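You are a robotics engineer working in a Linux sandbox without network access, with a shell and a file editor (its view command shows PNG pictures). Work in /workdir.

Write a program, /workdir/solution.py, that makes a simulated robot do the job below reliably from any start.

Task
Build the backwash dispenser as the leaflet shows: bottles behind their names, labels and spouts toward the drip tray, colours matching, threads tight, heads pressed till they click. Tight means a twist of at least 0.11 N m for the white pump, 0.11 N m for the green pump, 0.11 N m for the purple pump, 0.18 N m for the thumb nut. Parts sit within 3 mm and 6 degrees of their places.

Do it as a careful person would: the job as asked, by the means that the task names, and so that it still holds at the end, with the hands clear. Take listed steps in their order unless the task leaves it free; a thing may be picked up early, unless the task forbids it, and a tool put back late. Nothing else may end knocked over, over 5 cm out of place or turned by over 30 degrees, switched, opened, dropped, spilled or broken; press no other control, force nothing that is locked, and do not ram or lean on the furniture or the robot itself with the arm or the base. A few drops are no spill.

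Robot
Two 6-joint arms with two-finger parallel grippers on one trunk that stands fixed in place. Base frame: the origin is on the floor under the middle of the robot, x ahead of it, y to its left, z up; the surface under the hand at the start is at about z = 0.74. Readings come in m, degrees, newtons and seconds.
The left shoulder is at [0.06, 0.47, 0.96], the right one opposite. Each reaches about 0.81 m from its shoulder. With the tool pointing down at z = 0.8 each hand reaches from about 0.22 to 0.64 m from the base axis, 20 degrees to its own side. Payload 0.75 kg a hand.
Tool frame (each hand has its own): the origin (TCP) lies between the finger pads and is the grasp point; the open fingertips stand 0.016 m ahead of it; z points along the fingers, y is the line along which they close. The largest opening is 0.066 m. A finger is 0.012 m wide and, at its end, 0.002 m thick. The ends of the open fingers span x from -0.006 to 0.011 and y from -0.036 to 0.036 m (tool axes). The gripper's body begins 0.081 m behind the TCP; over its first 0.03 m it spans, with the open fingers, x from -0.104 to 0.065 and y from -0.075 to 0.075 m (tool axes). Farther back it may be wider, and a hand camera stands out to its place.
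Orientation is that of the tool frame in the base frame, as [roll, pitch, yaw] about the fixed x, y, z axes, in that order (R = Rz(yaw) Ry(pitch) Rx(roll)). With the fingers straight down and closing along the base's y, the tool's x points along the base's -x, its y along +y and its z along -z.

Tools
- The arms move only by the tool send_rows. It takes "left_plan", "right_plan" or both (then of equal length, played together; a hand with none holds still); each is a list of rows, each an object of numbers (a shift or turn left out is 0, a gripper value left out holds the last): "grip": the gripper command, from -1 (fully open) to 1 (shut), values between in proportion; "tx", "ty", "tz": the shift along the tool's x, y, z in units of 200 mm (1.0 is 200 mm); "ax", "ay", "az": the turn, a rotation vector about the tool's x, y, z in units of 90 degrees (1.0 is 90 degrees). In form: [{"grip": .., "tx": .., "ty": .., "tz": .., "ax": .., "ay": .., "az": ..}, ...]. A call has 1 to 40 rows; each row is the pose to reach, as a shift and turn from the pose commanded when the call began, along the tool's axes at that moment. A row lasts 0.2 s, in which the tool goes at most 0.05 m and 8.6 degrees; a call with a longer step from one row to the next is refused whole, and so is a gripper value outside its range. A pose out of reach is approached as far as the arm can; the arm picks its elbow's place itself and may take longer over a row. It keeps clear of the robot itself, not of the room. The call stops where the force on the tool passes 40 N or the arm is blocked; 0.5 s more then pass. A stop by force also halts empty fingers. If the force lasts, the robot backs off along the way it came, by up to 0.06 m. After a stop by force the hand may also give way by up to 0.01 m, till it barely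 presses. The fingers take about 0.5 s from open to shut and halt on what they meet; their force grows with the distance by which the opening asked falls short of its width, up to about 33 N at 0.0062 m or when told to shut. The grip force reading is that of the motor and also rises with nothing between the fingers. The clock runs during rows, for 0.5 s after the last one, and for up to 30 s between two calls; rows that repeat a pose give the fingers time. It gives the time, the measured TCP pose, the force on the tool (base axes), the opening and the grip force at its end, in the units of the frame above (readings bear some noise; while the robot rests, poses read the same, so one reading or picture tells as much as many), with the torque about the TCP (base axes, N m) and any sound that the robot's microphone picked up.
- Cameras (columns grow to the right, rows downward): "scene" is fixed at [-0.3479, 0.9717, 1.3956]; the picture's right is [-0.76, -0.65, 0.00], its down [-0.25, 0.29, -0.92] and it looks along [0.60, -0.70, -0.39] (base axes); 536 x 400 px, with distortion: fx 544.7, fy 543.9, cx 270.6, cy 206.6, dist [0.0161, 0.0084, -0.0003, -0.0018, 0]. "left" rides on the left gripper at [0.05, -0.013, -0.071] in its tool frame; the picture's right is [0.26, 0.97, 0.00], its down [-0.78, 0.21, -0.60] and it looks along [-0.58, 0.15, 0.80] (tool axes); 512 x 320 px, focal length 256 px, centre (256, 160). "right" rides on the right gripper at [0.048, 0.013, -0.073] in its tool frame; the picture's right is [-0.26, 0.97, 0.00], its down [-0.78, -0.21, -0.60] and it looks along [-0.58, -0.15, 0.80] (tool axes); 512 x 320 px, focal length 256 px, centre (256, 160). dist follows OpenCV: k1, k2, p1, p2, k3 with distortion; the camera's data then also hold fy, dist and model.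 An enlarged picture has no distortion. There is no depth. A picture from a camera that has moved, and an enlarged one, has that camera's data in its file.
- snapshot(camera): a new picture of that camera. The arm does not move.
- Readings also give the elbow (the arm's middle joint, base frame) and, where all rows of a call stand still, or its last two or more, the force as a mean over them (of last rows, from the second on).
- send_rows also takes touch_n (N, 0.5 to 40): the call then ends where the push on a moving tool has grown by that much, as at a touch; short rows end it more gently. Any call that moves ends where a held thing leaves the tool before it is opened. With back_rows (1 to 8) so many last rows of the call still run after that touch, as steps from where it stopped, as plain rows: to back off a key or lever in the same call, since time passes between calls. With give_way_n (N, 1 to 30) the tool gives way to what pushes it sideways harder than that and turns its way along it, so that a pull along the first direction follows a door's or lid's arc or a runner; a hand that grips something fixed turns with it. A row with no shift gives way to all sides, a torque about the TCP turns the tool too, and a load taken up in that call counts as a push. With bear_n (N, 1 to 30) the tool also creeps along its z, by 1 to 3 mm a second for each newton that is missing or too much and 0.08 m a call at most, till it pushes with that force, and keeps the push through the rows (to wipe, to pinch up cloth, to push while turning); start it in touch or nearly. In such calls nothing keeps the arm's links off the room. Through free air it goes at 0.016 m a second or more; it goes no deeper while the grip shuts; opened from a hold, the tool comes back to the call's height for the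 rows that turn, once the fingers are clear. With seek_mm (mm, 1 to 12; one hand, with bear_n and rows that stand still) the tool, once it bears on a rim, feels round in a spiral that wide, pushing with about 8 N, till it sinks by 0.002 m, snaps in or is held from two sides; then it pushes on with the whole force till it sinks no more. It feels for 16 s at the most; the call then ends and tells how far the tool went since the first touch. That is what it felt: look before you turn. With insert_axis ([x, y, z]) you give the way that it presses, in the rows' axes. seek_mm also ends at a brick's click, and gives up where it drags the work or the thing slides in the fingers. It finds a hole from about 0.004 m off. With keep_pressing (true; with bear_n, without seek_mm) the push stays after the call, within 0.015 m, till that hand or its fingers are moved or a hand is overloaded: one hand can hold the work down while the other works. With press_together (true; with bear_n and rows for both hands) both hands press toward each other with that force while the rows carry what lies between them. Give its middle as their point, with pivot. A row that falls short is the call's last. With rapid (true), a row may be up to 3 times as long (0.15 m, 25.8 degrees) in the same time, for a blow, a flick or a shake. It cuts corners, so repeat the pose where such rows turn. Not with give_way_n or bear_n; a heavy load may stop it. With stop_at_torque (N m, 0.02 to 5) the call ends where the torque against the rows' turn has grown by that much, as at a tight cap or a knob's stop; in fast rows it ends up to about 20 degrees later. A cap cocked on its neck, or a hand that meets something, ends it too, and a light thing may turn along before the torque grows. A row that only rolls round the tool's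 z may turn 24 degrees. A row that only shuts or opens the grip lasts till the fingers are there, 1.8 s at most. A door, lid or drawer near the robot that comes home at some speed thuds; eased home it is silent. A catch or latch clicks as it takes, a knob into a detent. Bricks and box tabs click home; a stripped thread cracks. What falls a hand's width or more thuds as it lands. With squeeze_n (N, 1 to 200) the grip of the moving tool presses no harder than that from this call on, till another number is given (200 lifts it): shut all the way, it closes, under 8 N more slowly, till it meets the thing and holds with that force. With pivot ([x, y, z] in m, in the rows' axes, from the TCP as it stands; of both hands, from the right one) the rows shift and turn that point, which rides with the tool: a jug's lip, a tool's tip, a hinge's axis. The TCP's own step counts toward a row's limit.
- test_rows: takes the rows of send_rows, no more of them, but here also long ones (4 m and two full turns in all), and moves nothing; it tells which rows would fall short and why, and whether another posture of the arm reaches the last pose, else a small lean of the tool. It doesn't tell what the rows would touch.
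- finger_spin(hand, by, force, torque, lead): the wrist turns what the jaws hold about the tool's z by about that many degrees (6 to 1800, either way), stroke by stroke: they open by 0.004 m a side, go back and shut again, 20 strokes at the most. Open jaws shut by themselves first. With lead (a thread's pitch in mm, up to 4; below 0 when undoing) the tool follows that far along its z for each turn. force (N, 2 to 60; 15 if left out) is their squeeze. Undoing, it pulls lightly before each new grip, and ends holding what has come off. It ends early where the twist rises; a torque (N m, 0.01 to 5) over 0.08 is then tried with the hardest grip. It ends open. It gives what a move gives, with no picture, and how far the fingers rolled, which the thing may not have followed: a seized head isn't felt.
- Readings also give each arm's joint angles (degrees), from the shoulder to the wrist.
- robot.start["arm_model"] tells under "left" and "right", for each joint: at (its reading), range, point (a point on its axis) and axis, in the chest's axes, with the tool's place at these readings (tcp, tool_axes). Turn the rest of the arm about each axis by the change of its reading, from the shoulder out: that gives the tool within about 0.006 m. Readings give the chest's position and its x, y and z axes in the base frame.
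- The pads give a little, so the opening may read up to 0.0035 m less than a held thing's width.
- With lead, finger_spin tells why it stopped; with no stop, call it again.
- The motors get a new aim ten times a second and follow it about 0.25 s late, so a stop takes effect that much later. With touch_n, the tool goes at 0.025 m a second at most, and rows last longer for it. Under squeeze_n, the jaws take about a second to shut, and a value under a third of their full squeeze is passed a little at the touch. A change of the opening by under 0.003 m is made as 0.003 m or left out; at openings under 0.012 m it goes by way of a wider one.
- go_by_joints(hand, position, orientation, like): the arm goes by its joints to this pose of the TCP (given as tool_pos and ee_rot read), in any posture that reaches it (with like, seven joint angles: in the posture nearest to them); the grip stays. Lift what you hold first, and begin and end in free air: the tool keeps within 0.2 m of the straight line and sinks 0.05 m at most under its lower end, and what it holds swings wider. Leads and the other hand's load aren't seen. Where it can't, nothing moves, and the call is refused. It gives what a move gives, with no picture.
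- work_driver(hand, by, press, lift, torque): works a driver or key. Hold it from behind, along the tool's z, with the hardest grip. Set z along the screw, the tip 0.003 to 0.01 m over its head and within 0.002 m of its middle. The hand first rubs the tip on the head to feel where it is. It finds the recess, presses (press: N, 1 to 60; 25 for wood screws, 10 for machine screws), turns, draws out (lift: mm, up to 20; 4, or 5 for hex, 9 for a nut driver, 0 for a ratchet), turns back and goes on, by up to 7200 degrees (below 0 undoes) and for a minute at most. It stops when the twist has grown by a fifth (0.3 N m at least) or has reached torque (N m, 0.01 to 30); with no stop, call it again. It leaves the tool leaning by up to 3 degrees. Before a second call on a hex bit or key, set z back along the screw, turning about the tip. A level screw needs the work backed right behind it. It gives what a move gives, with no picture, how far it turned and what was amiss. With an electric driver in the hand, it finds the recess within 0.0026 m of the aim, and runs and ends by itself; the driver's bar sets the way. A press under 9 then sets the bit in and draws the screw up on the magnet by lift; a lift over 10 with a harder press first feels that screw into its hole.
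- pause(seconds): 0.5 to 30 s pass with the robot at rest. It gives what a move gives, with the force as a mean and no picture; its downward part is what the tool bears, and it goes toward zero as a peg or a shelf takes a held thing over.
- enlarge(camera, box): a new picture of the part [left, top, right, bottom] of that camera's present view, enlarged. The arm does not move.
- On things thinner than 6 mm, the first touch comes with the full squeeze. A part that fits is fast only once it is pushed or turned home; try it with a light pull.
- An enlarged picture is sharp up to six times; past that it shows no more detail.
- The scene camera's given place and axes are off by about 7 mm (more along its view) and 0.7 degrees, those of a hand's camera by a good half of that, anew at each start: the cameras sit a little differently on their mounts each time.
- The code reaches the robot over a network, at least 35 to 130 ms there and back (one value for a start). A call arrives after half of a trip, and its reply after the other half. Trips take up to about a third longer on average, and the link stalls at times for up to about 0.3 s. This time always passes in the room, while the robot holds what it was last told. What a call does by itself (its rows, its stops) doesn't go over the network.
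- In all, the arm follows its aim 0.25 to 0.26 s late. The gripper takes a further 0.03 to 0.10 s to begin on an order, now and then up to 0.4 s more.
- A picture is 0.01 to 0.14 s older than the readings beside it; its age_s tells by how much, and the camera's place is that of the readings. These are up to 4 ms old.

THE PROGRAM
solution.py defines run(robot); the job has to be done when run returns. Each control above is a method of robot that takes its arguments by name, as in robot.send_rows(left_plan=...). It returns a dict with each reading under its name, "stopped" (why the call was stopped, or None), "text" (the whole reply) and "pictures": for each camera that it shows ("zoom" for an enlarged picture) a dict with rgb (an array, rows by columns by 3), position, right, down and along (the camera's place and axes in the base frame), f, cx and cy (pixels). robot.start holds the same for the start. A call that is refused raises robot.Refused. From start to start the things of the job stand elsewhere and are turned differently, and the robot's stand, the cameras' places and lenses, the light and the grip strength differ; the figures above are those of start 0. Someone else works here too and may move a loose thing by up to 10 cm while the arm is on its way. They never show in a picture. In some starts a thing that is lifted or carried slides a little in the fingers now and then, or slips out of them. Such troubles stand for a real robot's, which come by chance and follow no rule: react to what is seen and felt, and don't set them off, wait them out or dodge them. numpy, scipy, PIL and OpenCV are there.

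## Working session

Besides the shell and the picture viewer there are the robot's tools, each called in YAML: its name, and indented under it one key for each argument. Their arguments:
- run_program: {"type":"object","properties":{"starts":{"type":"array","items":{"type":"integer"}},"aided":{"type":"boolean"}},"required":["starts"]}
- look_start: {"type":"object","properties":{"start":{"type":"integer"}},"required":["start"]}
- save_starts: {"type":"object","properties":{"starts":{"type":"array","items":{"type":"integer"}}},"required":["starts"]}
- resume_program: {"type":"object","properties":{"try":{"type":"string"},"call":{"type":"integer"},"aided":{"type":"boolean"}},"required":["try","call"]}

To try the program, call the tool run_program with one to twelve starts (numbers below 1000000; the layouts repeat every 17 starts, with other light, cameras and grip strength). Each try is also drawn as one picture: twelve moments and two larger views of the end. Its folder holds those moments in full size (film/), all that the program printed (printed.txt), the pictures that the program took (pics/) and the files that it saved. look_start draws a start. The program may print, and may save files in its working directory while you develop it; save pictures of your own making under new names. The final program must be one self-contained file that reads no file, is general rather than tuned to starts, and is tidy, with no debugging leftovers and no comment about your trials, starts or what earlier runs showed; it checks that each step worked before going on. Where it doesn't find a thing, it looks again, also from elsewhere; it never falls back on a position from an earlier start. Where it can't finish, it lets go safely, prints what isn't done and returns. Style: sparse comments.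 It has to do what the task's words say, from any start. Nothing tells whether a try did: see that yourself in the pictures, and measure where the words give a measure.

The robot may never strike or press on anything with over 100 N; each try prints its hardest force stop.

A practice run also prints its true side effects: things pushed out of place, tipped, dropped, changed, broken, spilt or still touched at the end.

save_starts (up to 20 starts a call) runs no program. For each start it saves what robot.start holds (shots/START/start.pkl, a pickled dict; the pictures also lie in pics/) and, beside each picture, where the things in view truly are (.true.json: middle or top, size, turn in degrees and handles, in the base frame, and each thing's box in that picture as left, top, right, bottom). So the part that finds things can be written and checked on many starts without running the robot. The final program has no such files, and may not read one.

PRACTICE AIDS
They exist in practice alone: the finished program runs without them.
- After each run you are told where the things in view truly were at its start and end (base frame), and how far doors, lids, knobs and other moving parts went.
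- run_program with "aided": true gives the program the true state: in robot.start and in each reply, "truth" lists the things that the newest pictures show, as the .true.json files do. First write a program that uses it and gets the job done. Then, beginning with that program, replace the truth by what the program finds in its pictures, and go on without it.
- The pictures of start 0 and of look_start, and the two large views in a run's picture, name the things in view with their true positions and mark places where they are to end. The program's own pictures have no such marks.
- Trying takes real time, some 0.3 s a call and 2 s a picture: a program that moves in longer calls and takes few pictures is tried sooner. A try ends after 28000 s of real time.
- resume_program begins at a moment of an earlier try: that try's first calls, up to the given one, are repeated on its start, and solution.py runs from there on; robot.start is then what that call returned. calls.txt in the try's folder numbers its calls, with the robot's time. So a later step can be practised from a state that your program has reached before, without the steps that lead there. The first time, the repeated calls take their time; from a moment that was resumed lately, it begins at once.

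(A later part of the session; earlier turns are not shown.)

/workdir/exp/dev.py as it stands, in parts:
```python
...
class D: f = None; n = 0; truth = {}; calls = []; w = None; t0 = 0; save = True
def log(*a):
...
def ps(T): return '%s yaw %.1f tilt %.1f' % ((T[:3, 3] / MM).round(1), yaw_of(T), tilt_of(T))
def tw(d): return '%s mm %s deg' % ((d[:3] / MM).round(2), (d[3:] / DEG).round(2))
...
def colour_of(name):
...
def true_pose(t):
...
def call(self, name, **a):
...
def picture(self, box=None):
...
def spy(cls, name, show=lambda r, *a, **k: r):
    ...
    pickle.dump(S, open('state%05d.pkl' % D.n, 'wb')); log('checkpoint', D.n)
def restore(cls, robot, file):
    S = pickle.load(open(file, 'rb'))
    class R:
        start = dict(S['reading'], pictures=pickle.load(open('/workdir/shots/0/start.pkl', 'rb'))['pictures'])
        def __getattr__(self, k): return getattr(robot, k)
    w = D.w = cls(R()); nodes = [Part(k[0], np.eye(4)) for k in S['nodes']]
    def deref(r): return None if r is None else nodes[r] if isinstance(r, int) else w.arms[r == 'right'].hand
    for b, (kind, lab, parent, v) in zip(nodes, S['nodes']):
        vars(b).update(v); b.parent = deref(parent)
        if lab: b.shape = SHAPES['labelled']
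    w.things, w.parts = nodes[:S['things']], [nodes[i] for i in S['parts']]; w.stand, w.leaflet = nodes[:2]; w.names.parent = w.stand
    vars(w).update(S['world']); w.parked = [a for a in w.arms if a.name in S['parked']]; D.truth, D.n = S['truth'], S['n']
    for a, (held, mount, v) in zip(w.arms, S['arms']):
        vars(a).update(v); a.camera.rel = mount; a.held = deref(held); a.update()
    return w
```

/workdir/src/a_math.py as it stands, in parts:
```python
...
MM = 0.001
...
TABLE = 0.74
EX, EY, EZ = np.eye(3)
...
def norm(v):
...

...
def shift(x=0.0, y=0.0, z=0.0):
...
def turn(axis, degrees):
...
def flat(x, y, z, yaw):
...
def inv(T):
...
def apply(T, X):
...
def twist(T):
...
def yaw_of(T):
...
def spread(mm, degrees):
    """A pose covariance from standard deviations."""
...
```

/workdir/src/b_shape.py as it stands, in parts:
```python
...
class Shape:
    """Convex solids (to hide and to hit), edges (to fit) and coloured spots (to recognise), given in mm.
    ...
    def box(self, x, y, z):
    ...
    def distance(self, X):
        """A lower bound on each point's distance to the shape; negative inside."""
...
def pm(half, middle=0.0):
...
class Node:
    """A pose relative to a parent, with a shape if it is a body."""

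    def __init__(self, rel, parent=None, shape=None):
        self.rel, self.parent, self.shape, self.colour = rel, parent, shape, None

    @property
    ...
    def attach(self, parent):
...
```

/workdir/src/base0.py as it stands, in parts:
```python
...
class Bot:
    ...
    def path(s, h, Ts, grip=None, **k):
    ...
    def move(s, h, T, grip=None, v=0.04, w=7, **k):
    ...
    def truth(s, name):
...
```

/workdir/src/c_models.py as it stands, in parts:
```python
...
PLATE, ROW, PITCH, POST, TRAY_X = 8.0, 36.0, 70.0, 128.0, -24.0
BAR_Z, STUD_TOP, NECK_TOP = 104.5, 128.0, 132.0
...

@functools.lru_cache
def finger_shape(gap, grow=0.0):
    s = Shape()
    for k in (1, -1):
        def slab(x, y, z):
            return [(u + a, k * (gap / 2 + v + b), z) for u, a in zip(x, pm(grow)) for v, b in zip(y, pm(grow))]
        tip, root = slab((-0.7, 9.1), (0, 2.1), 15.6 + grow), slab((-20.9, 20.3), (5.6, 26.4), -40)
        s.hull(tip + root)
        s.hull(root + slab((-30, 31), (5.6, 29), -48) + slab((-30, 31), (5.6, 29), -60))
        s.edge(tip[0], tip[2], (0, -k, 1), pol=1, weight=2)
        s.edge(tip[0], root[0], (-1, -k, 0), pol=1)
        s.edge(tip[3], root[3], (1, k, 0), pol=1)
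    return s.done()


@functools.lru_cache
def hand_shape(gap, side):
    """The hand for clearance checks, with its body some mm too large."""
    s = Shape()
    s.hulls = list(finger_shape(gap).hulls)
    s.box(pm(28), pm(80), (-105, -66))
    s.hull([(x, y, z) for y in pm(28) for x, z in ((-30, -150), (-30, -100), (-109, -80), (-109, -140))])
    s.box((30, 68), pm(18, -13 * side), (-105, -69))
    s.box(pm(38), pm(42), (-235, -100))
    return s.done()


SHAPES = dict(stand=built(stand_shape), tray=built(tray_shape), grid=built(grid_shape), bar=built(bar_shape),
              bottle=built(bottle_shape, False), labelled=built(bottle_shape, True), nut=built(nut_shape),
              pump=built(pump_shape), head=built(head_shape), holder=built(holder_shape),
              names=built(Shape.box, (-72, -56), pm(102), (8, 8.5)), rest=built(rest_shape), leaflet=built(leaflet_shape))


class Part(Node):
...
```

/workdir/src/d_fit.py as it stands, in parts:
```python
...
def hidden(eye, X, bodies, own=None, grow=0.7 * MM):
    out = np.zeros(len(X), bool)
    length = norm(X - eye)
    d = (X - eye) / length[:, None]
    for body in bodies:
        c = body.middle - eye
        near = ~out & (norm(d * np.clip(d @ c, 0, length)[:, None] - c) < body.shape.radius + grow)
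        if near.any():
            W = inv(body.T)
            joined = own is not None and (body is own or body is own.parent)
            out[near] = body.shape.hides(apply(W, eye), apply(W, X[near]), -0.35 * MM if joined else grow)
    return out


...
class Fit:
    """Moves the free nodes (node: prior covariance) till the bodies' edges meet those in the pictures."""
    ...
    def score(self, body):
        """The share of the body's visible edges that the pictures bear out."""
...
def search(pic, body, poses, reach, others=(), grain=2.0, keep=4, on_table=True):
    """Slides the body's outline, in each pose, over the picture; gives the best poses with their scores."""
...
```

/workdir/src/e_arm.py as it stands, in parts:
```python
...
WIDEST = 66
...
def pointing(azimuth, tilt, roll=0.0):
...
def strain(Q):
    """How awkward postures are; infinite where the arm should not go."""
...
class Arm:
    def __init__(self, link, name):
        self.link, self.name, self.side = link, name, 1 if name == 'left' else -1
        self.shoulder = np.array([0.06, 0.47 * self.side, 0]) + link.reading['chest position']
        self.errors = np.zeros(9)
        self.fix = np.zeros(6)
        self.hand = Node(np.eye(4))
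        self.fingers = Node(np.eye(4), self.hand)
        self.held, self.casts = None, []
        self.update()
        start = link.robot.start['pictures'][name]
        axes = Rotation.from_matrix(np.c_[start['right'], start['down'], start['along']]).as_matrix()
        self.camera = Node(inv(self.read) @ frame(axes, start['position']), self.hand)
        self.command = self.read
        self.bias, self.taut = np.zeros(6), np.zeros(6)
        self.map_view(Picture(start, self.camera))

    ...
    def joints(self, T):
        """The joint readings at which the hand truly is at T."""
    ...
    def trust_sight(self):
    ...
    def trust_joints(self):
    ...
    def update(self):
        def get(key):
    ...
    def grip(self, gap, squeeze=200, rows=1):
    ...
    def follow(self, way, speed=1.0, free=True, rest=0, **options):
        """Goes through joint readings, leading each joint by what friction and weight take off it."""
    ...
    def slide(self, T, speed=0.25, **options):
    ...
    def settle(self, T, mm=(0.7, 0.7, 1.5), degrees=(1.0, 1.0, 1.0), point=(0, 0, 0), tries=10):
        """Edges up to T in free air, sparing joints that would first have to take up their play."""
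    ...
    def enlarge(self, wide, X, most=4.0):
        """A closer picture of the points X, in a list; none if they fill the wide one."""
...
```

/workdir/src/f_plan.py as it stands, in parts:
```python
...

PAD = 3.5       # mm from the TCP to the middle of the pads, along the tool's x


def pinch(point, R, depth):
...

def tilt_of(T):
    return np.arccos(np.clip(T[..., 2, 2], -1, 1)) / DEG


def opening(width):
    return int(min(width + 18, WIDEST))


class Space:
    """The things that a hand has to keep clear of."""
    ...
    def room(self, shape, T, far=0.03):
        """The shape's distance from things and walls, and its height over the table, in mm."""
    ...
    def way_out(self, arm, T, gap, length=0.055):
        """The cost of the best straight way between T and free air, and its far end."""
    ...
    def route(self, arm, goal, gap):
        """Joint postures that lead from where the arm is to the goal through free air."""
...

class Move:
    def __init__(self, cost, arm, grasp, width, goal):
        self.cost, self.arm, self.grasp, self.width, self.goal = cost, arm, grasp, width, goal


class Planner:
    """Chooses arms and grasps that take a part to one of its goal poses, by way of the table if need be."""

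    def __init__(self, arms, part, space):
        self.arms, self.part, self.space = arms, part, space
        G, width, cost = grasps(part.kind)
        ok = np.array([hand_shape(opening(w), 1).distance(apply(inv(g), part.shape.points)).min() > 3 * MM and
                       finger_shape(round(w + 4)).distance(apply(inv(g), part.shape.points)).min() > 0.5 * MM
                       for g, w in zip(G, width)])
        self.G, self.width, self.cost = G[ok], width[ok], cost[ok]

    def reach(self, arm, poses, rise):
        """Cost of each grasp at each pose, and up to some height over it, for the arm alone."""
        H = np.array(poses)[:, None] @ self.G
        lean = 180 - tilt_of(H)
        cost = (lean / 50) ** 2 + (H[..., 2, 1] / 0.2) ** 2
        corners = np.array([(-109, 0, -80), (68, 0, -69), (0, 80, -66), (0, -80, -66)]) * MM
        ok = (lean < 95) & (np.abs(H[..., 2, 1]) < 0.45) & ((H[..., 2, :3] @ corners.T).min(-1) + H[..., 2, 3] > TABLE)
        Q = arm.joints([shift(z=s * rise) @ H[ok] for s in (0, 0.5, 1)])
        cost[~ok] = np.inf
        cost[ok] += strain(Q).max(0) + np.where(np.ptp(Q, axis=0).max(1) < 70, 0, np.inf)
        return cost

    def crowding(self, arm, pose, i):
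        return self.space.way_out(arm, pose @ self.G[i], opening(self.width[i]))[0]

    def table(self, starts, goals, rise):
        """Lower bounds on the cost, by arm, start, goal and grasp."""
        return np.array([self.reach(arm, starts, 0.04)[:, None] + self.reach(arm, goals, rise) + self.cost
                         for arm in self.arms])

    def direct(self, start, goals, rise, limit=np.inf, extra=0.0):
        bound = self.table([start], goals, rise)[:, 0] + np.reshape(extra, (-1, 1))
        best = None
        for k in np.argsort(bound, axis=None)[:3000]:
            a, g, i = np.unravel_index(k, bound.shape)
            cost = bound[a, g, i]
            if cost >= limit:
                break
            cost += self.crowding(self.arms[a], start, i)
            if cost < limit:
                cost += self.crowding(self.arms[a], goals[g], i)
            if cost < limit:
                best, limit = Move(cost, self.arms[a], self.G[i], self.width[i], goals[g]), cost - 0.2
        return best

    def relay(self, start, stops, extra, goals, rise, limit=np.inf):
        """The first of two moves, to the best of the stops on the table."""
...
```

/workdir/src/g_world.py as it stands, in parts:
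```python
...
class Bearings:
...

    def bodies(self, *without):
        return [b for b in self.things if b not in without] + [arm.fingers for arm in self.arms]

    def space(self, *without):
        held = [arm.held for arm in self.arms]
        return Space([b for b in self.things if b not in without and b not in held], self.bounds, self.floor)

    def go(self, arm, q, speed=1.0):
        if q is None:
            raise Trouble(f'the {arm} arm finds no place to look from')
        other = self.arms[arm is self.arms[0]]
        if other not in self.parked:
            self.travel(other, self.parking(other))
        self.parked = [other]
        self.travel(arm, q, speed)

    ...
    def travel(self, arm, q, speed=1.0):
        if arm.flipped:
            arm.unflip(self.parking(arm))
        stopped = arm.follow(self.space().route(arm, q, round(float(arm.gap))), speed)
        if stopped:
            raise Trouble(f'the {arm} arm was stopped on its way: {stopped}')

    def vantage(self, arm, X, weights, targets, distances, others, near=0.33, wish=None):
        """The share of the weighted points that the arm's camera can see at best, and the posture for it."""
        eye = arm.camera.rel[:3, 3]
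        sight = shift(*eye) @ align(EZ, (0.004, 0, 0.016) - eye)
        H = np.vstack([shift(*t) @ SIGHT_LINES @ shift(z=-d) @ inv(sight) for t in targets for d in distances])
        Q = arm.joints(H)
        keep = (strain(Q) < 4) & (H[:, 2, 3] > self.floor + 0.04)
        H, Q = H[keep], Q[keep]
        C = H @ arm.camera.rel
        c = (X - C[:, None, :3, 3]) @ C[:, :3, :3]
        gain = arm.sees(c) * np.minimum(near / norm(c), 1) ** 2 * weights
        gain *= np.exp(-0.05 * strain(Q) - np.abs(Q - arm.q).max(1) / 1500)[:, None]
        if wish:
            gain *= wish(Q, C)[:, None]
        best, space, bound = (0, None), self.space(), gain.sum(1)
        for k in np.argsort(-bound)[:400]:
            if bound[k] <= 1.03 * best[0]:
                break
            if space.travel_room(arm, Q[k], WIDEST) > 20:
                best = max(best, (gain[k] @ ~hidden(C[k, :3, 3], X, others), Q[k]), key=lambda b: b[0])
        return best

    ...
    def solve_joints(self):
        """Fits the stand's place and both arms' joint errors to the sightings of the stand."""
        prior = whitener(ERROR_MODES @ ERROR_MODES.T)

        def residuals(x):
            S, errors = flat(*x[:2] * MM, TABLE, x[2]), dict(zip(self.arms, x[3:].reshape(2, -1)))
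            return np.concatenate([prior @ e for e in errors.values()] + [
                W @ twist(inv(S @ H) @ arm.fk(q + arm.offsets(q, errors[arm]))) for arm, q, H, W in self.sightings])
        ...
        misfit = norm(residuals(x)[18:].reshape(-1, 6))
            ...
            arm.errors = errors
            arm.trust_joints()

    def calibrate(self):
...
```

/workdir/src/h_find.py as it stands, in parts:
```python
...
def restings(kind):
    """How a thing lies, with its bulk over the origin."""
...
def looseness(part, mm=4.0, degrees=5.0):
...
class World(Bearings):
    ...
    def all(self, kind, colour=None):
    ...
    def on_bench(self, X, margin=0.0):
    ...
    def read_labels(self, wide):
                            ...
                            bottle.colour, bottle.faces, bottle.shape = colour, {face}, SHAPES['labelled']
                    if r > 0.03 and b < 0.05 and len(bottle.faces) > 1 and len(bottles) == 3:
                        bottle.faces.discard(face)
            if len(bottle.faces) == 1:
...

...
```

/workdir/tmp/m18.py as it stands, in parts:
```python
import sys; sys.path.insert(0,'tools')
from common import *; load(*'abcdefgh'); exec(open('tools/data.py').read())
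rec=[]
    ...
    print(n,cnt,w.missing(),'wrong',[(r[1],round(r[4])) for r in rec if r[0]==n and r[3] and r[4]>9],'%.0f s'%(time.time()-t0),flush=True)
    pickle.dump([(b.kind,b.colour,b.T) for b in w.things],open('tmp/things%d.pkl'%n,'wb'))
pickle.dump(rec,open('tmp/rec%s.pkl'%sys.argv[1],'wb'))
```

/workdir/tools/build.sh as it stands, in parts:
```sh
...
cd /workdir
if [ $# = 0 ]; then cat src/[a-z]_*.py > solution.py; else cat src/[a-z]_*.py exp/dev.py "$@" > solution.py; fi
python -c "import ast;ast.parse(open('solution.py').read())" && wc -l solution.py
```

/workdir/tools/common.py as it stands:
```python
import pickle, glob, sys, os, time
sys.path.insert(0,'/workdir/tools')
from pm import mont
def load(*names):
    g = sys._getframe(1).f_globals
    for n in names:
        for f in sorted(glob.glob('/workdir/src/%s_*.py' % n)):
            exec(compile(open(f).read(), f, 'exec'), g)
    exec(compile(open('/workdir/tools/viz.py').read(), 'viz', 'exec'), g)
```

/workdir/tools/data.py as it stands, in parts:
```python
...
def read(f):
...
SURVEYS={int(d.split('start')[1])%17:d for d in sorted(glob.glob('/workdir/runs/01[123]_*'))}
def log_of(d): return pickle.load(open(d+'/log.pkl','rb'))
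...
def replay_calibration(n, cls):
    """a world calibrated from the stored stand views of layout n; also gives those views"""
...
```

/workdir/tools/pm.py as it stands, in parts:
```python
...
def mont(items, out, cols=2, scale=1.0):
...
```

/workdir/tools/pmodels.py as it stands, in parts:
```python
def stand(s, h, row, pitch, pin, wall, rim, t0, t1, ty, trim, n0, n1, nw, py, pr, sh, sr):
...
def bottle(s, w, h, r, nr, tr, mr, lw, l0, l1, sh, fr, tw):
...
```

View /workdir/tmp/a.png

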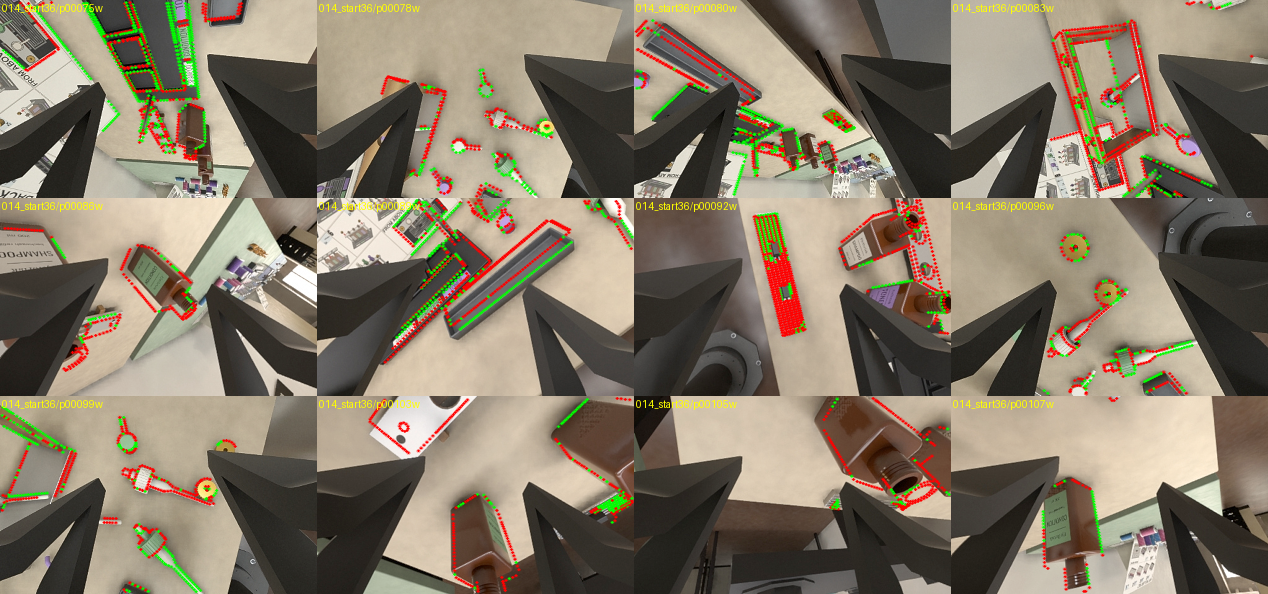

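```bash
cd /workdir && python - <<'E'
s=open('src/h_find.py').read()
s=s.replace("""                    if r > 0.03 and b < 0.05 and len(bottle.faces) > 1 and len(bottles) == 3:
""","""                    sure = len(bottles) == 3 and norm(wide.camera.p - bottle.middle) < 0.4
                    if r > 0.03 and b < 0.05 and sure and len(bottle.faces) > 1:
""")
open('src/h_find.py','w').write(s)
E
(python tmp/m18.py a 0 1 2 3 4 5 6 7 8 & python tmp/m18.py b 9 10 11 12 13 14 15 16; wait) 2>&1 | sort -n | cut -c1-200
cat > tmp/m23.py <<'E'
import sys; sys.path.insert(0,'tools')
from common import *; load(*'abcdefgh'); exec(open('tools/data.py').read())
RISE=dict(tray=.035,grid=.04,bottle=.06,bar=.045,nut=.025,pump=.12,head=.03)
SLOT=dict(white=PITCH,green=0,purple=-PITCH)
def goals(w,p,k):
    S=w.stand.T; f=lambda x,y,z,yaw=0: S@flat(x*MM,y*MM,z*MM,yaw)
    return dict(tray=lambda:[f(TRAY_X,0,8,a) for a in(0,180)],grid=lambda:[f(TRAY_X,0,11,a) for a in(0,180)],bottle=lambda:[f(ROW,SLOT[p.colour],8)],
      bar=lambda:[f(ROW,0,BAR_Z,a) for a in(0,180)],nut=lambda:[f(ROW,POST*(1,-1)[k],124,a) for a in range(0,360,10)],pump=lambda:[f(ROW,SLOT[p.colour],122,a) for a in range(0,360,10)],head=lambda:[f(ROW,SLOT[p.colour],152)])[p.kind]()
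def stops(w,p,space):
    out=[];ex=[]
    R=restings(p.kind)[-1 if p.kind=='bar' else 0]
    for x,y,yaw in itertools.product(np.arange(-.22,.1,.04),np.arange(-.44,.45,.04),range(0,dict(nut=1).get(p.kind,360),30)):
        T=w.bench@flat(x,y,0,yaw)@R; C=apply(T,p.shape.corners)
        if w.on_bench(C,.015).all() and C[:,0].min()>.27 and (abs(y)<.15 or p.kind=='pump'and y<0 and round(y/.04)%2):
            r=space.room(p.shape,T,.05)[0]
            if r>12: out.append(T); ex.append((50-r)/50)
    return out,np.array(ex)
for n in map(int,sys.argv[1:]):
    w,_=replay_calibration(n,World); T=list(log_of(SURVEYS[n])['truth'].values())
    w.things=[Part(k,P,c) for k,c,P in pickle.load(open('tmp/things%d.pkl'%n,'rb'))]; w.stand=w.things[0]; w.parts=w.things[2:]; w.floor=TABLE
    for b in w.all('bottle'):
        t=min([t for t in T if 'bottle' in t['name']],key=lambda t:norm(t['centre']-b.middle)); b.T=true_pose(t); b.colour=colour_of(t['name'])
    bar=w.all('bar')[0]; w.things.append(Part('rest',flat(*bar.p[:2],TABLE,yaw_of(bar.T))))
    w.bounds=min(w.stand.p[1]-.55,min(apply(p.T,p.shape.corners)[:,1].min() for p in w.parts)-.13),w.stand.p[1]+.7
    s='%d '%n; t0=time.time()
    for kind in RISE:
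        for k,p in enumerate(w.all(kind)):
            sp=w.space(p); pl=Planner(w.arms,p,sp); G=goals(w,p,k); t1=time.time()
            m=pl.direct(p.T,G,RISE[kind]); r=None
            if not m or m.cost>7: r=pl.relay(p.T,*stops(w,p,sp),G,RISE[kind],m.cost-2 if m else np.inf)
            s+=' %s%s:'%(kind[:2],(p.colour or ' ')[0].strip())+(r and '%s%s%.0f'%(r.arm.name[0].upper(),r.then.arm.name[0].upper(),r.cost) or m and '%s%.0f'%(m.arm.name[0].upper(),m.cost) or 'XXXX')
            if time.time()-t1>15: s+='(%.0fs)'%(time.time()-t1)
            p.T=G[0]
    print(s,'%.0fs'%(time.time()-t0),flush=True)
E
(OMP_NUM_THREADS=1 timeout 420 python tmp/m23.py 0 1 2 3 4 5 6 7 8 & OMP_NUM_THREADS=1 timeout 420 python tmp/m23.py 9 10 11 12 13 14 15 16; wait) 2>&1 | sort -n
```

```text
0 [8, 6, 6, 4, 4, 3, 0, 0, 0, 0, 0, 0] [] wrong [] 13 s
1 [10, 6, 4, 4, 4, 4, 3, 1, 1, 0, 0, 0] [] wrong [] 16 s
2 [7, 6, 6, 6, 5, 5, 2, 0, 0, 0, 0, 0] [] wrong [] 14 s
3 [10, 7, 5, 5, 5, 4, 2, 2, 2, 1, 0, 0] [] wrong [] 16 s
4 [9, 8, 5, 5, 5, 5, 2, 1, 1, 0, 0, 0] [] wrong [] 15 s
5 [10, 6, 5, 4, 4, 4, 2, 1, 1, 1, 1, 0] [] wrong [] 15 s
6 [8, 7, 6, 5, 5, 5, 4, 4, 2, 2, 1, 1] [nut] wrong [] 14 s
7 [8, 6, 5, 5, 5, 5, 1, 0, 0, 0, 0, 0] [] wrong [] 14 s
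8 [7, 7, 7, 6, 5, 5, 2, 2, 1, 0, 0, 0] [] wrong [] 16 s
9 [7, 7, 5, 3, 3, 3, 1, 1, 0, 0, 0, 0] [] wrong [] 14 s
10 [7, 6, 6, 6, 5, 5, 2, 2, 0, 0, 0, 0] [] wrong [] 19 s
11 [9, 6, 6, 5, 5, 5, 2, 1, 1, 1, 0, 0] [] wrong [] 19 s
12 [6, 5, 4, 4, 4, 4, 2, 1, 1, 1, 1, 1] [bottle] wrong [] 13 s
13 [9, 6, 5, 5, 5, 5, 2, 1, 0, 0, 0, 0] [] wrong [] 15 s
14 [8, 5, 5, 4, 4, 4, 1, 0, 0, 0, 0, 0] [] wrong [] 12 s
15 [11, 5, 5, 5, 5, 4, 1, 0, 0, 0, 0, 0] [] wrong [] 13 s
16 [9, 6, 6, 5, 5, 5, 4, 1, 1, 0, 0, 0] [] wrong [] 14 s
                            ~~~~~~~~^^^^^^^^^^^^^^^^^^^^^^^^^^^^^^^^^^^^^^^^^^^^^^^^^^^^^^^^^^^
                        ~~~~~~~~~~^^^^^^^^^^^^^^^^^^
        ~~~~~~~~~~~~~~~~~~~~~~~~~^~~~~~~~
    H = np.array(poses)[:, None] @ self.G
    at_stop = np.array([self.reach(arm, stops, 0.04) for arm in self.arms])
    if not m or m.cost>7: r=pl.relay(p.T,*stops(w,p,sp),G,RISE[kind],m.cost-2 if m else np.inf)
  File "/workdir/src/f_plan.py", line 150, in reach
  File "/workdir/src/f_plan.py", line 185, in relay
  File "/workdir/tmp/m23.py", line 30, in <module>
0  tr:XXXX gr:XXXX bop:LR2 bog:LR5 bow:L2 ba:XXXX nu:RL1 nu:R1 pup:R2 puw:RL3 pug:XXXX hep:R3 heg:RR6 hew:RL3 16s
Traceback (most recent call last):
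ValueError: matmul: Input operand 1 has a mismatch in its core dimension 0, with gufunc signature (n?,k),(k,m?)->(n?,m?) (size 4 is different from 1)
1  tr:L1 gr:L4 bow:L1 bog:L2 bop:L3 ba:L9 nu:RL1 nu:R4 pup:XXXX puw:RL2 pug:L6 hep:RL4 heg:RL2 hew:RL1 10s
2  tr:RL6 gr:XXXX bog:L3 bow:L2 bop:LR2 ba:XXXX nu:RL1 nu:R1 pup:XXXX pug:R4 puw:RL2 hep:RR2 hew:RL2 heg:RL3 17s
3  tr:R1 gr:R5 bog:L5 bop:R2 bow:L2 ba:L10 nu:RL2 nu:R1 puw:R3 pug:R3 pup:RR4 hep:R4 heg:R2 hew:RL2 9s
4  tr:R1 gr:LR5 bow:L2 bog:L3 bop:LR1 ba:XXXX nu:RL2 nu:R0 pug:RR5 puw:R4 pup:XXXX hep:R1 heg:RR1 hew:RL2 12s
5  tr:L1 gr:L4 bop:L4 bow:L1 bog:L4 ba:L8 nu:RL0 nu:R1 puw:RL2 pup:R2 pug:XXXX hep:R3 heg:R5 hew:RL1 9s
6  tr:R1 gr:R3 bop:R3 bow:L1 bog:L4 ba:XXXX nu:RL1 pup:R2 pug:XXXX puw:XXXX hep:R1 heg:R2 hew:R4 6s
9  tr:L1 gr:L4 bow:L1 bog:L2 bop:L3 ba:XXXX nu:RL1 nu:R1 pug:R4 puw:RL5 pup:XXXX hep:RR2 heg:RL2 hew:RL1 12s
10  tr:L2 gr:L4 bow:L1 bog:L2 bop:L5 ba:L4 nu:RL1 nu:R1 pup:XXXX pug:R4 puw:RL2 hep:R3 heg:RL2 hew:RL1 9s
11  tr:R2 gr:R6 bop:LR1 bog:LR2 bow:L4 ba:XXXX nu:RL2 nu:R1 pup:R5 puw:XXXX pug:R1 hep:R1 heg:RR2 hew:RR4 12s
12  tr:L2 gr:L5 bog:L2 bop:LL4 ba:L7 nu:RL1 nu:R3 pup:XXXX pug:RL2 puw:RL2 hep:RL5 hew:RL1 heg:RL2 13s
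13  tr:L1 gr:L4 bow:L0 bog:L1 bop:L3 ba:L2 nu:RL0 nu:XXXX pup:R3 puw:XXXX pug:R6 hep:R5 heg:RL1 hew:RL1 8s
14  tr:RL3 gr:L5 bow:L1 bog:L3 bop:LR2 ba:L6 nu:XXXX nu:R1 pup:RR5 puw:RL2 pug:R4 hep:RR2 heg:R6 hew:RL1 12s
15  tr:R4 gr:L5 bow:L1 bog:L3 bop:LR1 ba:XXXX nu:RL1 nu:XXXX pup:R2 pug:XXXX puw:RL4 hep:RR1 heg:R5 hew:RL1 11s
16  tr:L2 gr:L4 bog:L2 bow:L1 bop:LR1 ba:L4 nu:RL1 nu:R1 pup:R2 pug:XXXX puw:RL1 hep:R1 hew:RL1 heg:R4 10s
```

```bash
cd /workdir && cat > tools/top.py <<'E'
def top(things, x=(0.2,0.95), y=(-0.65,0.2), k=0.42, extra=()):
    im=np.full((int((x[1]-x[0])*1000*k),int((y[1]-y[0])*1000*k),3),235,np.uint8)
    px=lambda X:np.c_[(y[1]-X[:,1])*1000*k,(x[1]-X[:,0])*1000*k]
    for r in (.6,.7):
        for s in(1,-1): cv2.circle(im,tuple(px(np.array([[.06,.47*s]]))[0].astype(int).tolist()),int(r*1000*k),(190,190,255),1)
    H=[(apply(b.T,h),b) for b in list(things)+list(extra) for h in b.shape.hulls]
    for X,b in sorted(H,key=lambda h:h[0][:,2].max()):
        kind=getattr(b,'kind','')
        c=dict(white=(255,255,255),green=(60,180,60),purple=(160,90,220)).get(b.colour) or dict(nut=(220,170,0),holder=(190,130,60),leaflet=(200,200,200),stand=(90,90,90),tray=(40,40,40)).get(kind,(120,120,160))
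        P=cv2.convexHull((px(X)*8).astype(np.int32))
        if kind and not(kind=='holder' and X[:,2].min()>.8): cv2.fillConvexPoly(im,P,c,cv2.LINE_AA,3)
        cv2.polylines(im,[P],True,(0,0,0) if kind else (255,0,0),1,cv2.LINE_AA,3)
    return im
E
python - <<'E'
import sys; sys.path.insert(0,'tools')
from common import *; load(*'abcdefgh'); exec(open('tools/top.py').read())
mont([(str(n),top([Part(k,P,c) for k,c,P in pickle.load(open('tmp/things%d.pkl'%n,'rb'))],(.22,.86),(-.6,.2),.4)) for n in (0,1,2,4,5,6,7,8,9,10,11,12,13,14,15,16)],'tmp/a.png',4)
E
```

```text
(no output)
```

View /workdir/tmp/a.png

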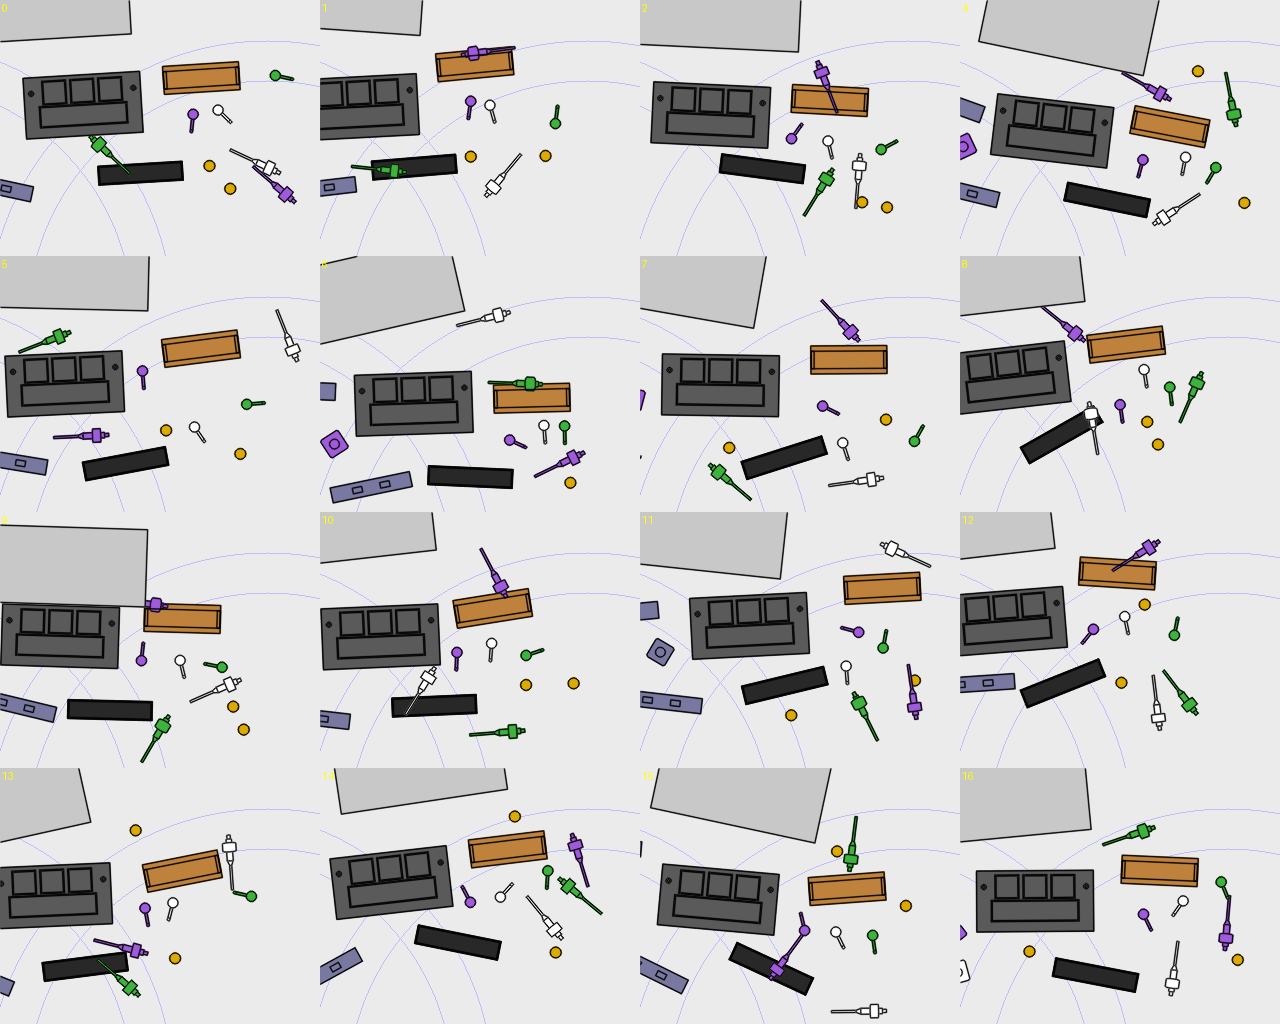

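```bash
cd /workdir && python - <<'E'
s=open('src/f_plan.py').read()
a,b=s.index("@functools.lru_cache\ndef grasps"),s.index("def tilt_of")
s=s[:a]+'''@functools.lru_cache
def grasps(kind):
    """Hand poses in the part's frame, the widths held, the openings to come with, and the costs."""
    out = []

    def around(z, width, depth, most, cost=0, step=10, spare=18):
        for azimuth, tilt in itertools.product(range(0, 360, step), np.arange(-most, most + 1, 7.5)):
            out.append((pinch((0, 0, z), pointing(azimuth, tilt), depth), width, width + spare, cost))

    def across(z, width, depth, places, skews=(0,)):
        for y, azimuth, tilt, skew in itertools.product(both(places), (90, -90), range(-55, 56, 5), both(skews)):
            out.append((pinch((0, y, z), pointing(azimuth, tilt) @ turn(EX, skew), depth), width, width + 16,
                        (y / 45) ** 2 + (skew / 12) ** 2))

    def both(values):
        return sorted({*values, *np.negative(values)})

    if kind == 'pump':
        around(11, 33.4, 8, 142.5, spare=14)
        for z, width in ((-13, 15), (-55, 5.4), (-85, 5.4)):
            around(z, width, 12, 142.5, MAKESHIFT + abs(z) / 40, spare=14)
        for azimuth, side in itertools.product(range(0, 360, 5), (90, -90)):
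            out.append((pinch((0, 0, 9.7), pointing(azimuth, 90, side), 24.5), 19.4, 32, MAKESHIFT))
    elif kind in ('bottle', 'nut', 'head'):
        around(*dict(bottle=(112, 24.6, 4, 75), nut=(12, 27, 9, 60), head=(13, 25.6, 8, 60))[kind])
    else:
        across(*dict(tray=(13, 46, 10, (0, 25, 50, 75)), grid=(23, 14, 8, (35,)),
                     bar=(4, 42, 7, (0, 35, 70), (0, 10, 20)), holder=(109, 43.6, 3, (0, 15), (0, 10, 20, 30)))[kind])
    return [np.array(column) for column in zip(*out)]


'''+s[b:]
s=s.replace('''def opening(width):
    return int(min(width + 18, WIDEST))


''','')
s=s.replace("along the tool's x\n","along the tool's x\nMAKESHIFT = 2   # the cost of a grasp that only serves to fetch a pump\n")
a,b=s.index("class Move:"),s.index("    def table(")
s=s[:a]+'''class Move:
    def __init__(self, cost, arm, grasp, width, gap, goal):
        self.cost, self.arm, self.grasp, self.width, self.gap, self.goal = cost, arm, grasp, width, gap, goal
        self.then = None


@functools.lru_cache
def usable_grasps(kind):
    def clear(G, width, gap, _):
        X = apply(inv(G), SHAPES[kind].points)
        return (hand_shape(int(gap), 1).distance(X).min() > 0.8 * MM
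                and finger_shape(round(width + 4)).distance(X).min() > 0.5 * MM)
    ok = np.array([clear(*grasp) for grasp in zip(*grasps(kind))])
    return [column[ok] for column in grasps(kind)]


class Planner:
    """Chooses arms and grasps that take a part to one of its goal poses, by way of the table if need be."""

    def __init__(self, arms, part, space):
        self.arms, self.part, self.space = arms, part, space
        self.G, self.width, self.gap, self.cost = usable_grasps(part.kind)

    def reach(self, arm, poses, rise):
        """Cost of each grasp at each pose, and up to some height over it, for the arm alone."""
        H = np.array(poses)[:, None] @ self.G
        lean = 180 - tilt_of(H)
        cost = (lean / 50) ** 2 + (H[..., 2, 1] / 0.35) ** 2
        corners = np.array([(-109, 0, -80), (68, 0, -69), (0, 80, -66), (0, -80, -66)]) * MM
        ok = (lean < 95) & (np.abs(H[..., 2, 1]) < 0.65) & ((H[..., 2, :3] @ corners.T).min(-1) + H[..., 2, 3] > TABLE)
        ok &= H[..., 2, 3] + 0.0156 * H[..., 2, 2] - np.abs(H[..., 2, 1]) * self.gap * MM / 2 > TABLE
        if self.part.kind == 'pump' and tilt_of(poses[0]) < 30:
            ok &= (self.cost < MAKESHIFT) & (lean > 25)
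        Q = arm.joints([shift(z=s * rise) @ H[ok] for s in (0, 0.5, 1)])
        cost[~ok] = np.inf
        cost[ok] += strain(Q).max(0) + np.where(np.ptp(Q, axis=0).max(1) < 70, 0, np.inf)
        return cost

    def crowding(self, arm, pose, i):
        return self.space.way_out(arm, pose @ self.G[i], int(self.gap[i]))[0]

'''+s[b:]
s=s.replace("self.G[i], self.width[i], goals[g])","self.G[i], self.width[i], int(self.gap[i]), goals[g])")
open('src/f_plan.py','w').write(s)

s=open('src/c_models.py').read()
s=s.replace('''    """The hand for clearance checks, with its body some mm too large."""
    s = Shape()
    s.hulls = list(finger_shape(gap).hulls)
''','''    """The hand, with its body some mm too large; without a gap, the body alone."""
    s = Shape()
    s.hulls = [] if gap is None else list(finger_shape(gap).hulls)
''')
s=s.replace("s.box((30, 68), pm(18, -13 * side), (-105, -69))","s.box((30, 68), pm(18, -13 * side), (-105, -69))")
open('src/c_models.py','w').write(s)

s=open('src/d_fit.py').read()
s=s.replace('''        if near.any():
            W = inv(body.T)''','''        if near.any() and not (body.eye and norm(body.eye.p - eye) < 0.02):
            W = inv(body.T)''')
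open('src/d_fit.py','w').write(s)
s=open('src/b_shape.py').read()
s=s.replace('''    def __init__(self, rel, parent=None, shape=None):
        self.rel, self.parent, self.shape, self.colour = rel, parent, shape, None
''','''    def __init__(self, rel, parent=None, shape=None, eye=None):
        self.rel, self.parent, self.shape, self.colour = rel, parent, shape, None
        self.eye = eye      # a camera that the body carries, and hides nothing from
''')
open('src/b_shape.py','w').write(s)
s=open('src/e_arm.py').read()
s=s.replace('''        self.command = self.read
        self.bias''','''        self.body = Node(np.eye(4), self.hand, hand_shape(None, self.side), self.camera)
        self.command = self.read
        self.bias''')
open('src/e_arm.py','w').write(s)
s=open('src/g_world.py').read()
s=s.replace("+ [arm.fingers for arm in self.arms]","+ [b for arm in self.arms for b in (arm.fingers, arm.body)]")
s=s.replace("""        other = self.arms[arm is self.arms[0]]
        if other""","""        other = self.other(arm)
        if other""")
s=s.replace("    def bodies(self","""    def other(self, arm):
        return self.arms[arm is self.arms[0]]

    def bodies(self""")
s=s.replace('''    def space(self, *without):
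        held = [arm.held for arm in self.arms]
        return Space([b for b in self.things if b not in without and b not in held], self.bounds, self.floor)
''','''    def space(self, *without, arm=None):
        bodies = [b for b in self.things if b not in without and not (arm and b is arm.held)]
        return Space(bodies + ([self.other(arm).body, self.other(arm).fingers] if arm else []), self.bounds, self.floor)
''')
s=s.replace('''        stopped = arm.follow(self.space().route(''','''        arm.trust_joints()
        stopped = arm.follow(self.space(arm=arm).route(''').replace("(0, None), self.space(), gain.sum(1)","(0, None), self.space(arm=arm), gain.sum(1)")
open('src/g_world.py','w').write(s)

s=open('exp/dev.py').read()
s=s.replace("def restore(cls, robot, file):\n    S = pickle.load(open(file, 'rb'))","def restore(cls, robot, file=None):\n    fresh = file is None\n    if fresh: file = '/workdir/states/%s.pkl' % os.getcwd().split('start')[-1]\n    S = pickle.load(open(file, 'rb'))")
s=s.replace("w = D.w = cls(R());","w = D.w = cls(robot if fresh else R());")
s=s.replace("""        vars(a).update(v); a.camera.rel""","""        if fresh: v = {k: v[k] for k in ('errors', 'casts', 'view', 'bias')}; w.parked = []; D.n = 0
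        vars(a).update(v); a.camera.rel""")
open('exp/dev.py','w').write(s)
E
mkdir -p states; for n in 34 35 36 37 39; do cp runs/014_start$n/state*.pkl states/$n.pkl; done
cat > src/i_hands.py <<'E'


# ---------------------------------------------------------------- picking up and putting down

class Handling(World):
    def track(self, arm, part, reach):
        """Measures a part that lies close before the hand."""
        wide, others, home, hand = arm.picture(), self.bodies(part), part.T, arm.hand.rel
        best = 0, home, hand
        for part.T in [home] + [T for _, T in search(wide, part, [home], reach, others, 1.2, 2)]:
            for span in (4, 2):
                fit = Fit([wide], [part], {part: looseness(part), arm.hand: spread((1, 1, 2), 0.25)}, others, span,
                          {arm.hand: hand})
            doubt = 0.003 * norm(part.p - home[:3, 3]) / MM
            best = max(best, (fit.score(part) - doubt, part.T, arm.hand.rel), key=lambda b: b[0])
            arm.hand.rel = hand
        self.note = best[0], fit.seen.get(part, 0), twist(inv(home) @ best[1]), twist(inv(hand) @ best[2])
        part.T, arm.hand.rel = best[1:] if best[0] > 0.55 else (home, hand)
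        arm.trust_sight()
        return best[0] > 0.55

    def pick(self, part, move):
        arm = move.arm
        T = part.T @ move.grasp
        back = self.space(part).way_out(arm, T, move.gap)[1][:3, 3] - T[:3, 3]
        self.go(arm, arm.joints(shift(*back) @ T))
        if not self.track(arm, part, 12):
            return False
        arm.slide(shift(*0.45 * back) @ part.T @ move.grasp, gap=move.gap)
        self.track(arm, part, 4)
        arm.slide(part.T @ move.grasp, 0.15)
        arm.settle(part.T @ move.grasp, 1.5, 2, tries=3)
        arm.grip(0)
        if abs(arm.gap + 1.5 - move.width) > 4:
            arm.grip(move.gap)
            arm.slide(shift(*back) @ arm.hand.T)
            return False
        part.attach(arm.hand)
        arm.held = part
        return True
E
cat > exp/e8.py <<'E'
spy(Handling, 'track', lambda r, w, arm, part, *a: (r, part, '%.2f %.0f' % w.note[:2], tw(w.note[2]), tw(w.note[3])))
def tr(name): 
    t = D.truth[name]; return t['centre'], t['yaw'], t['tilt'], t['n']
def st(arm, tag): log(tag, ps(arm.hand.T), 'gap %.1f' % arm.gap, arm.force, arm.torque, 'cmd-read', ((arm.command - arm.read)[:3, 3] / MM).round(1))
@guarded
def run(robot):
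    w = restore(Handling, robot)
    h, = w.all('holder')
    m = Planner(w.arms, h, w.space(h)).direct(h.T, [h.T], 0.04)
    log(m.cost, m.arm, ps(m.grasp), (h.T @ m.grasp)[2, :3], m.arm.joints(h.T @ m.grasp))
    arm = m.arm; log(tr('pump holder'))
    log(w.pick(h, m)); st(arm, 'held'); T = arm.hand.T
    o = w.other(arm)
    w.travel(o, w.vantage(o, apply(h.T, h.shape.corners), 1, [h.middle], (0.5, 0.6), [], 0.5)[1])
    def see(): arm.picture(); o.enlarge(o.picture(), apply(h.T, h.shape.corners * 1.2)); log(tr('pump holder'))
    see()
    for z in (5, 10, 15, 25):
        arm.slide(shift(z=z * MM) @ T, 0.1, free=False); st(arm, z); see()
    w.link.call('pause', seconds=10); see()
    arm.slide(T, 0.1, free=False); arm.grip(m.gap); see()
E
tools/build.sh exp/e8.py
```

```text
1778 solution.py
```

run_program:
  starts: [35,36]
  aided: true

```text
start 35: the program ran to its end; ended at 40 s after 36 calls; force stops 0; side effects: none; picture: runs/015_start35/film.png
truly, at the start (base frame, m): shampoo refill bottle middle [0.517, 0.447, 0.802], turned -103.0 degrees; conditioner refill bottle middle [0.425, 0.418, 0.802], turned -135.0 degrees; toner refill bottle middle [0.468, 0.329, 0.802], turned -51.0 degrees; locking bar middle [0.606, 0.432, 0.758], turned -86.0 degrees; drip tray middle [0.444, -0.038, 0.749], turned -86.0 degrees; drip grid middle [0.394, 0.212, 0.755], turned -84.0 degrees; white pump middle [0.421, -0.257, 0.752], turned -41.0 degrees; white pump head middle [0.587, -0.234, 0.749], turned -75.0 degrees; green pump middle [0.442, 0.061, 0.761], turned -6.0 degrees; green pump head middle [0.568, -0.397, 0.749], turned 81.0 degrees; purple pump middle [0.742, -0.227, 0.759], turned -81.0 degrees; purple pump head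 middle [0.596, -0.179, 0.749], turned -99.0 degrees; thumb nut middle [0.469, -0.178, 0.748], turned 158.0 degrees; thumb nut middle [0.47, -0.368, 0.748], turned -144.0 degrees; dispenser stand middle [0.588, 0.102, 0.804], turned -88.0 degrees
truly, at the end (base frame, m): shampoo refill bottle middle [0.517, 0.447, 0.802], turned -103.0 degrees; conditioner refill bottle middle [0.425, 0.418, 0.802], turned -135.0 degrees; toner refill bottle middle [0.468, 0.329, 0.802], turned -51.0 degrees; locking bar middle [0.606, 0.432, 0.758], turned -86.0 degrees; drip tray middle [0.444, -0.038, 0.749], turned -86.0 degrees; drip grid middle [0.394, 0.212, 0.755], turned -84.0 degrees; white pump middle [0.421, -0.257, 0.752], turned -41.0 degrees; white pump head middle [0.587, -0.234, 0.749], turned -75.0 degrees; green pump middle [0.442, 0.061, 0.761], turned -6.0 degrees; green pump head middle [0.568, -0.397, 0.749], turned 81.0 degrees; purple pump middle [0.768, -0.229, 0.752], turned 0.0 degrees; purple pump head middle [0.596, -0.179, 0.749], turned -99.0 degrees; thumb nut middle [0.469, -0.178, 0.748], turned 158.0 degrees; thumb nut middle [0.47, -0.368, 0.748], turned -144.0 degrees; pump holder middle [0.719, -0.186, 0.796], turned -102.0 degrees; dispenser stand middle [0.588, 0.102, 0.804], turned -88.0 degrees

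start 36: the program ran to its end; ended at 39 s after 37 calls; force stops 0; side effects: none; picture: runs/015_start36/film.png
truly, at the start (base frame, m): shampoo refill bottle middle [0.517, 0.334, 0.802], turned -85.0 degrees; conditioner refill bottle middle [0.525, 0.501, 0.802], turned -10.0 degrees; toner refill bottle middle [0.532, 0.232, 0.802], turned -130.0 degrees; locking bar middle [0.648, 0.342, 0.758], turned -93.0 degrees; drip tray middle [0.433, -0.097, 0.749], turned 82.0 degrees; drip grid middle [0.371, 0.336, 0.755], turned 88.0 degrees; white pump middle [0.41, -0.349, 0.752], turned 175.0 degrees; white pump head middle [0.497, -0.28, 0.749], turned -78.0 degrees; green pump middle [0.383, -0.25, 0.752], turned 148.0 degrees; green pump head middle [0.495, -0.416, 0.749], turned 27.0 degrees; purple pump middle [0.645, -0.273, 0.756], turned -93.0 degrees; purple pump head middle [0.533, -0.194, 0.749], turned 54.0 degrees; thumb nut middle [0.358, -0.361, 0.748], turned 86.0 degrees; thumb nut middle [0.345, -0.423, 0.748], turned 5.0 degrees; dispenser stand middle [0.574, 0.021, 0.804], turned -93.0 degrees; pump holder middle [0.613, -0.282, 0.796], turned -93.0 degrees
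truly, at the end (base frame, m): shampoo refill bottle middle [0.517, 0.334, 0.802], turned -85.0 degrees; conditioner refill bottle middle [0.525, 0.501, 0.802], turned -10.0 degrees; toner refill bottle middle [0.532, 0.232, 0.802], turned -130.0 degrees; locking bar middle [0.648, 0.342, 0.758], turned -93.0 degrees; drip tray middle [0.433, -0.097, 0.749], turned 82.0 degrees; drip grid middle [0.371, 0.336, 0.755], turned 88.0 degrees; white pump middle [0.41, -0.349, 0.752], turned 175.0 degrees; white pump head middle [0.497, -0.28, 0.749], turned -78.0 degrees; green pump middle [0.383, -0.25, 0.752], turned 148.0 degrees; green pump head middle [0.495, -0.416, 0.749], turned 27.0 degrees; purple pump middle [0.645, -0.273, 0.756], turned -97.0 degrees; purple pump head middle [0.533, -0.194, 0.749], turned 54.0 degrees; thumb nut middle [0.358, -0.361, 0.748], turned 86.0 degrees; thumb nut middle [0.345, -0.423, 0.748], turned 5.0 degrees; pump holder middle [0.611, -0.284, 0.796], turned -93.0 degrees; dispenser stand middle [0.574, 0.021, 0.804], turned -93.0 degrees
```

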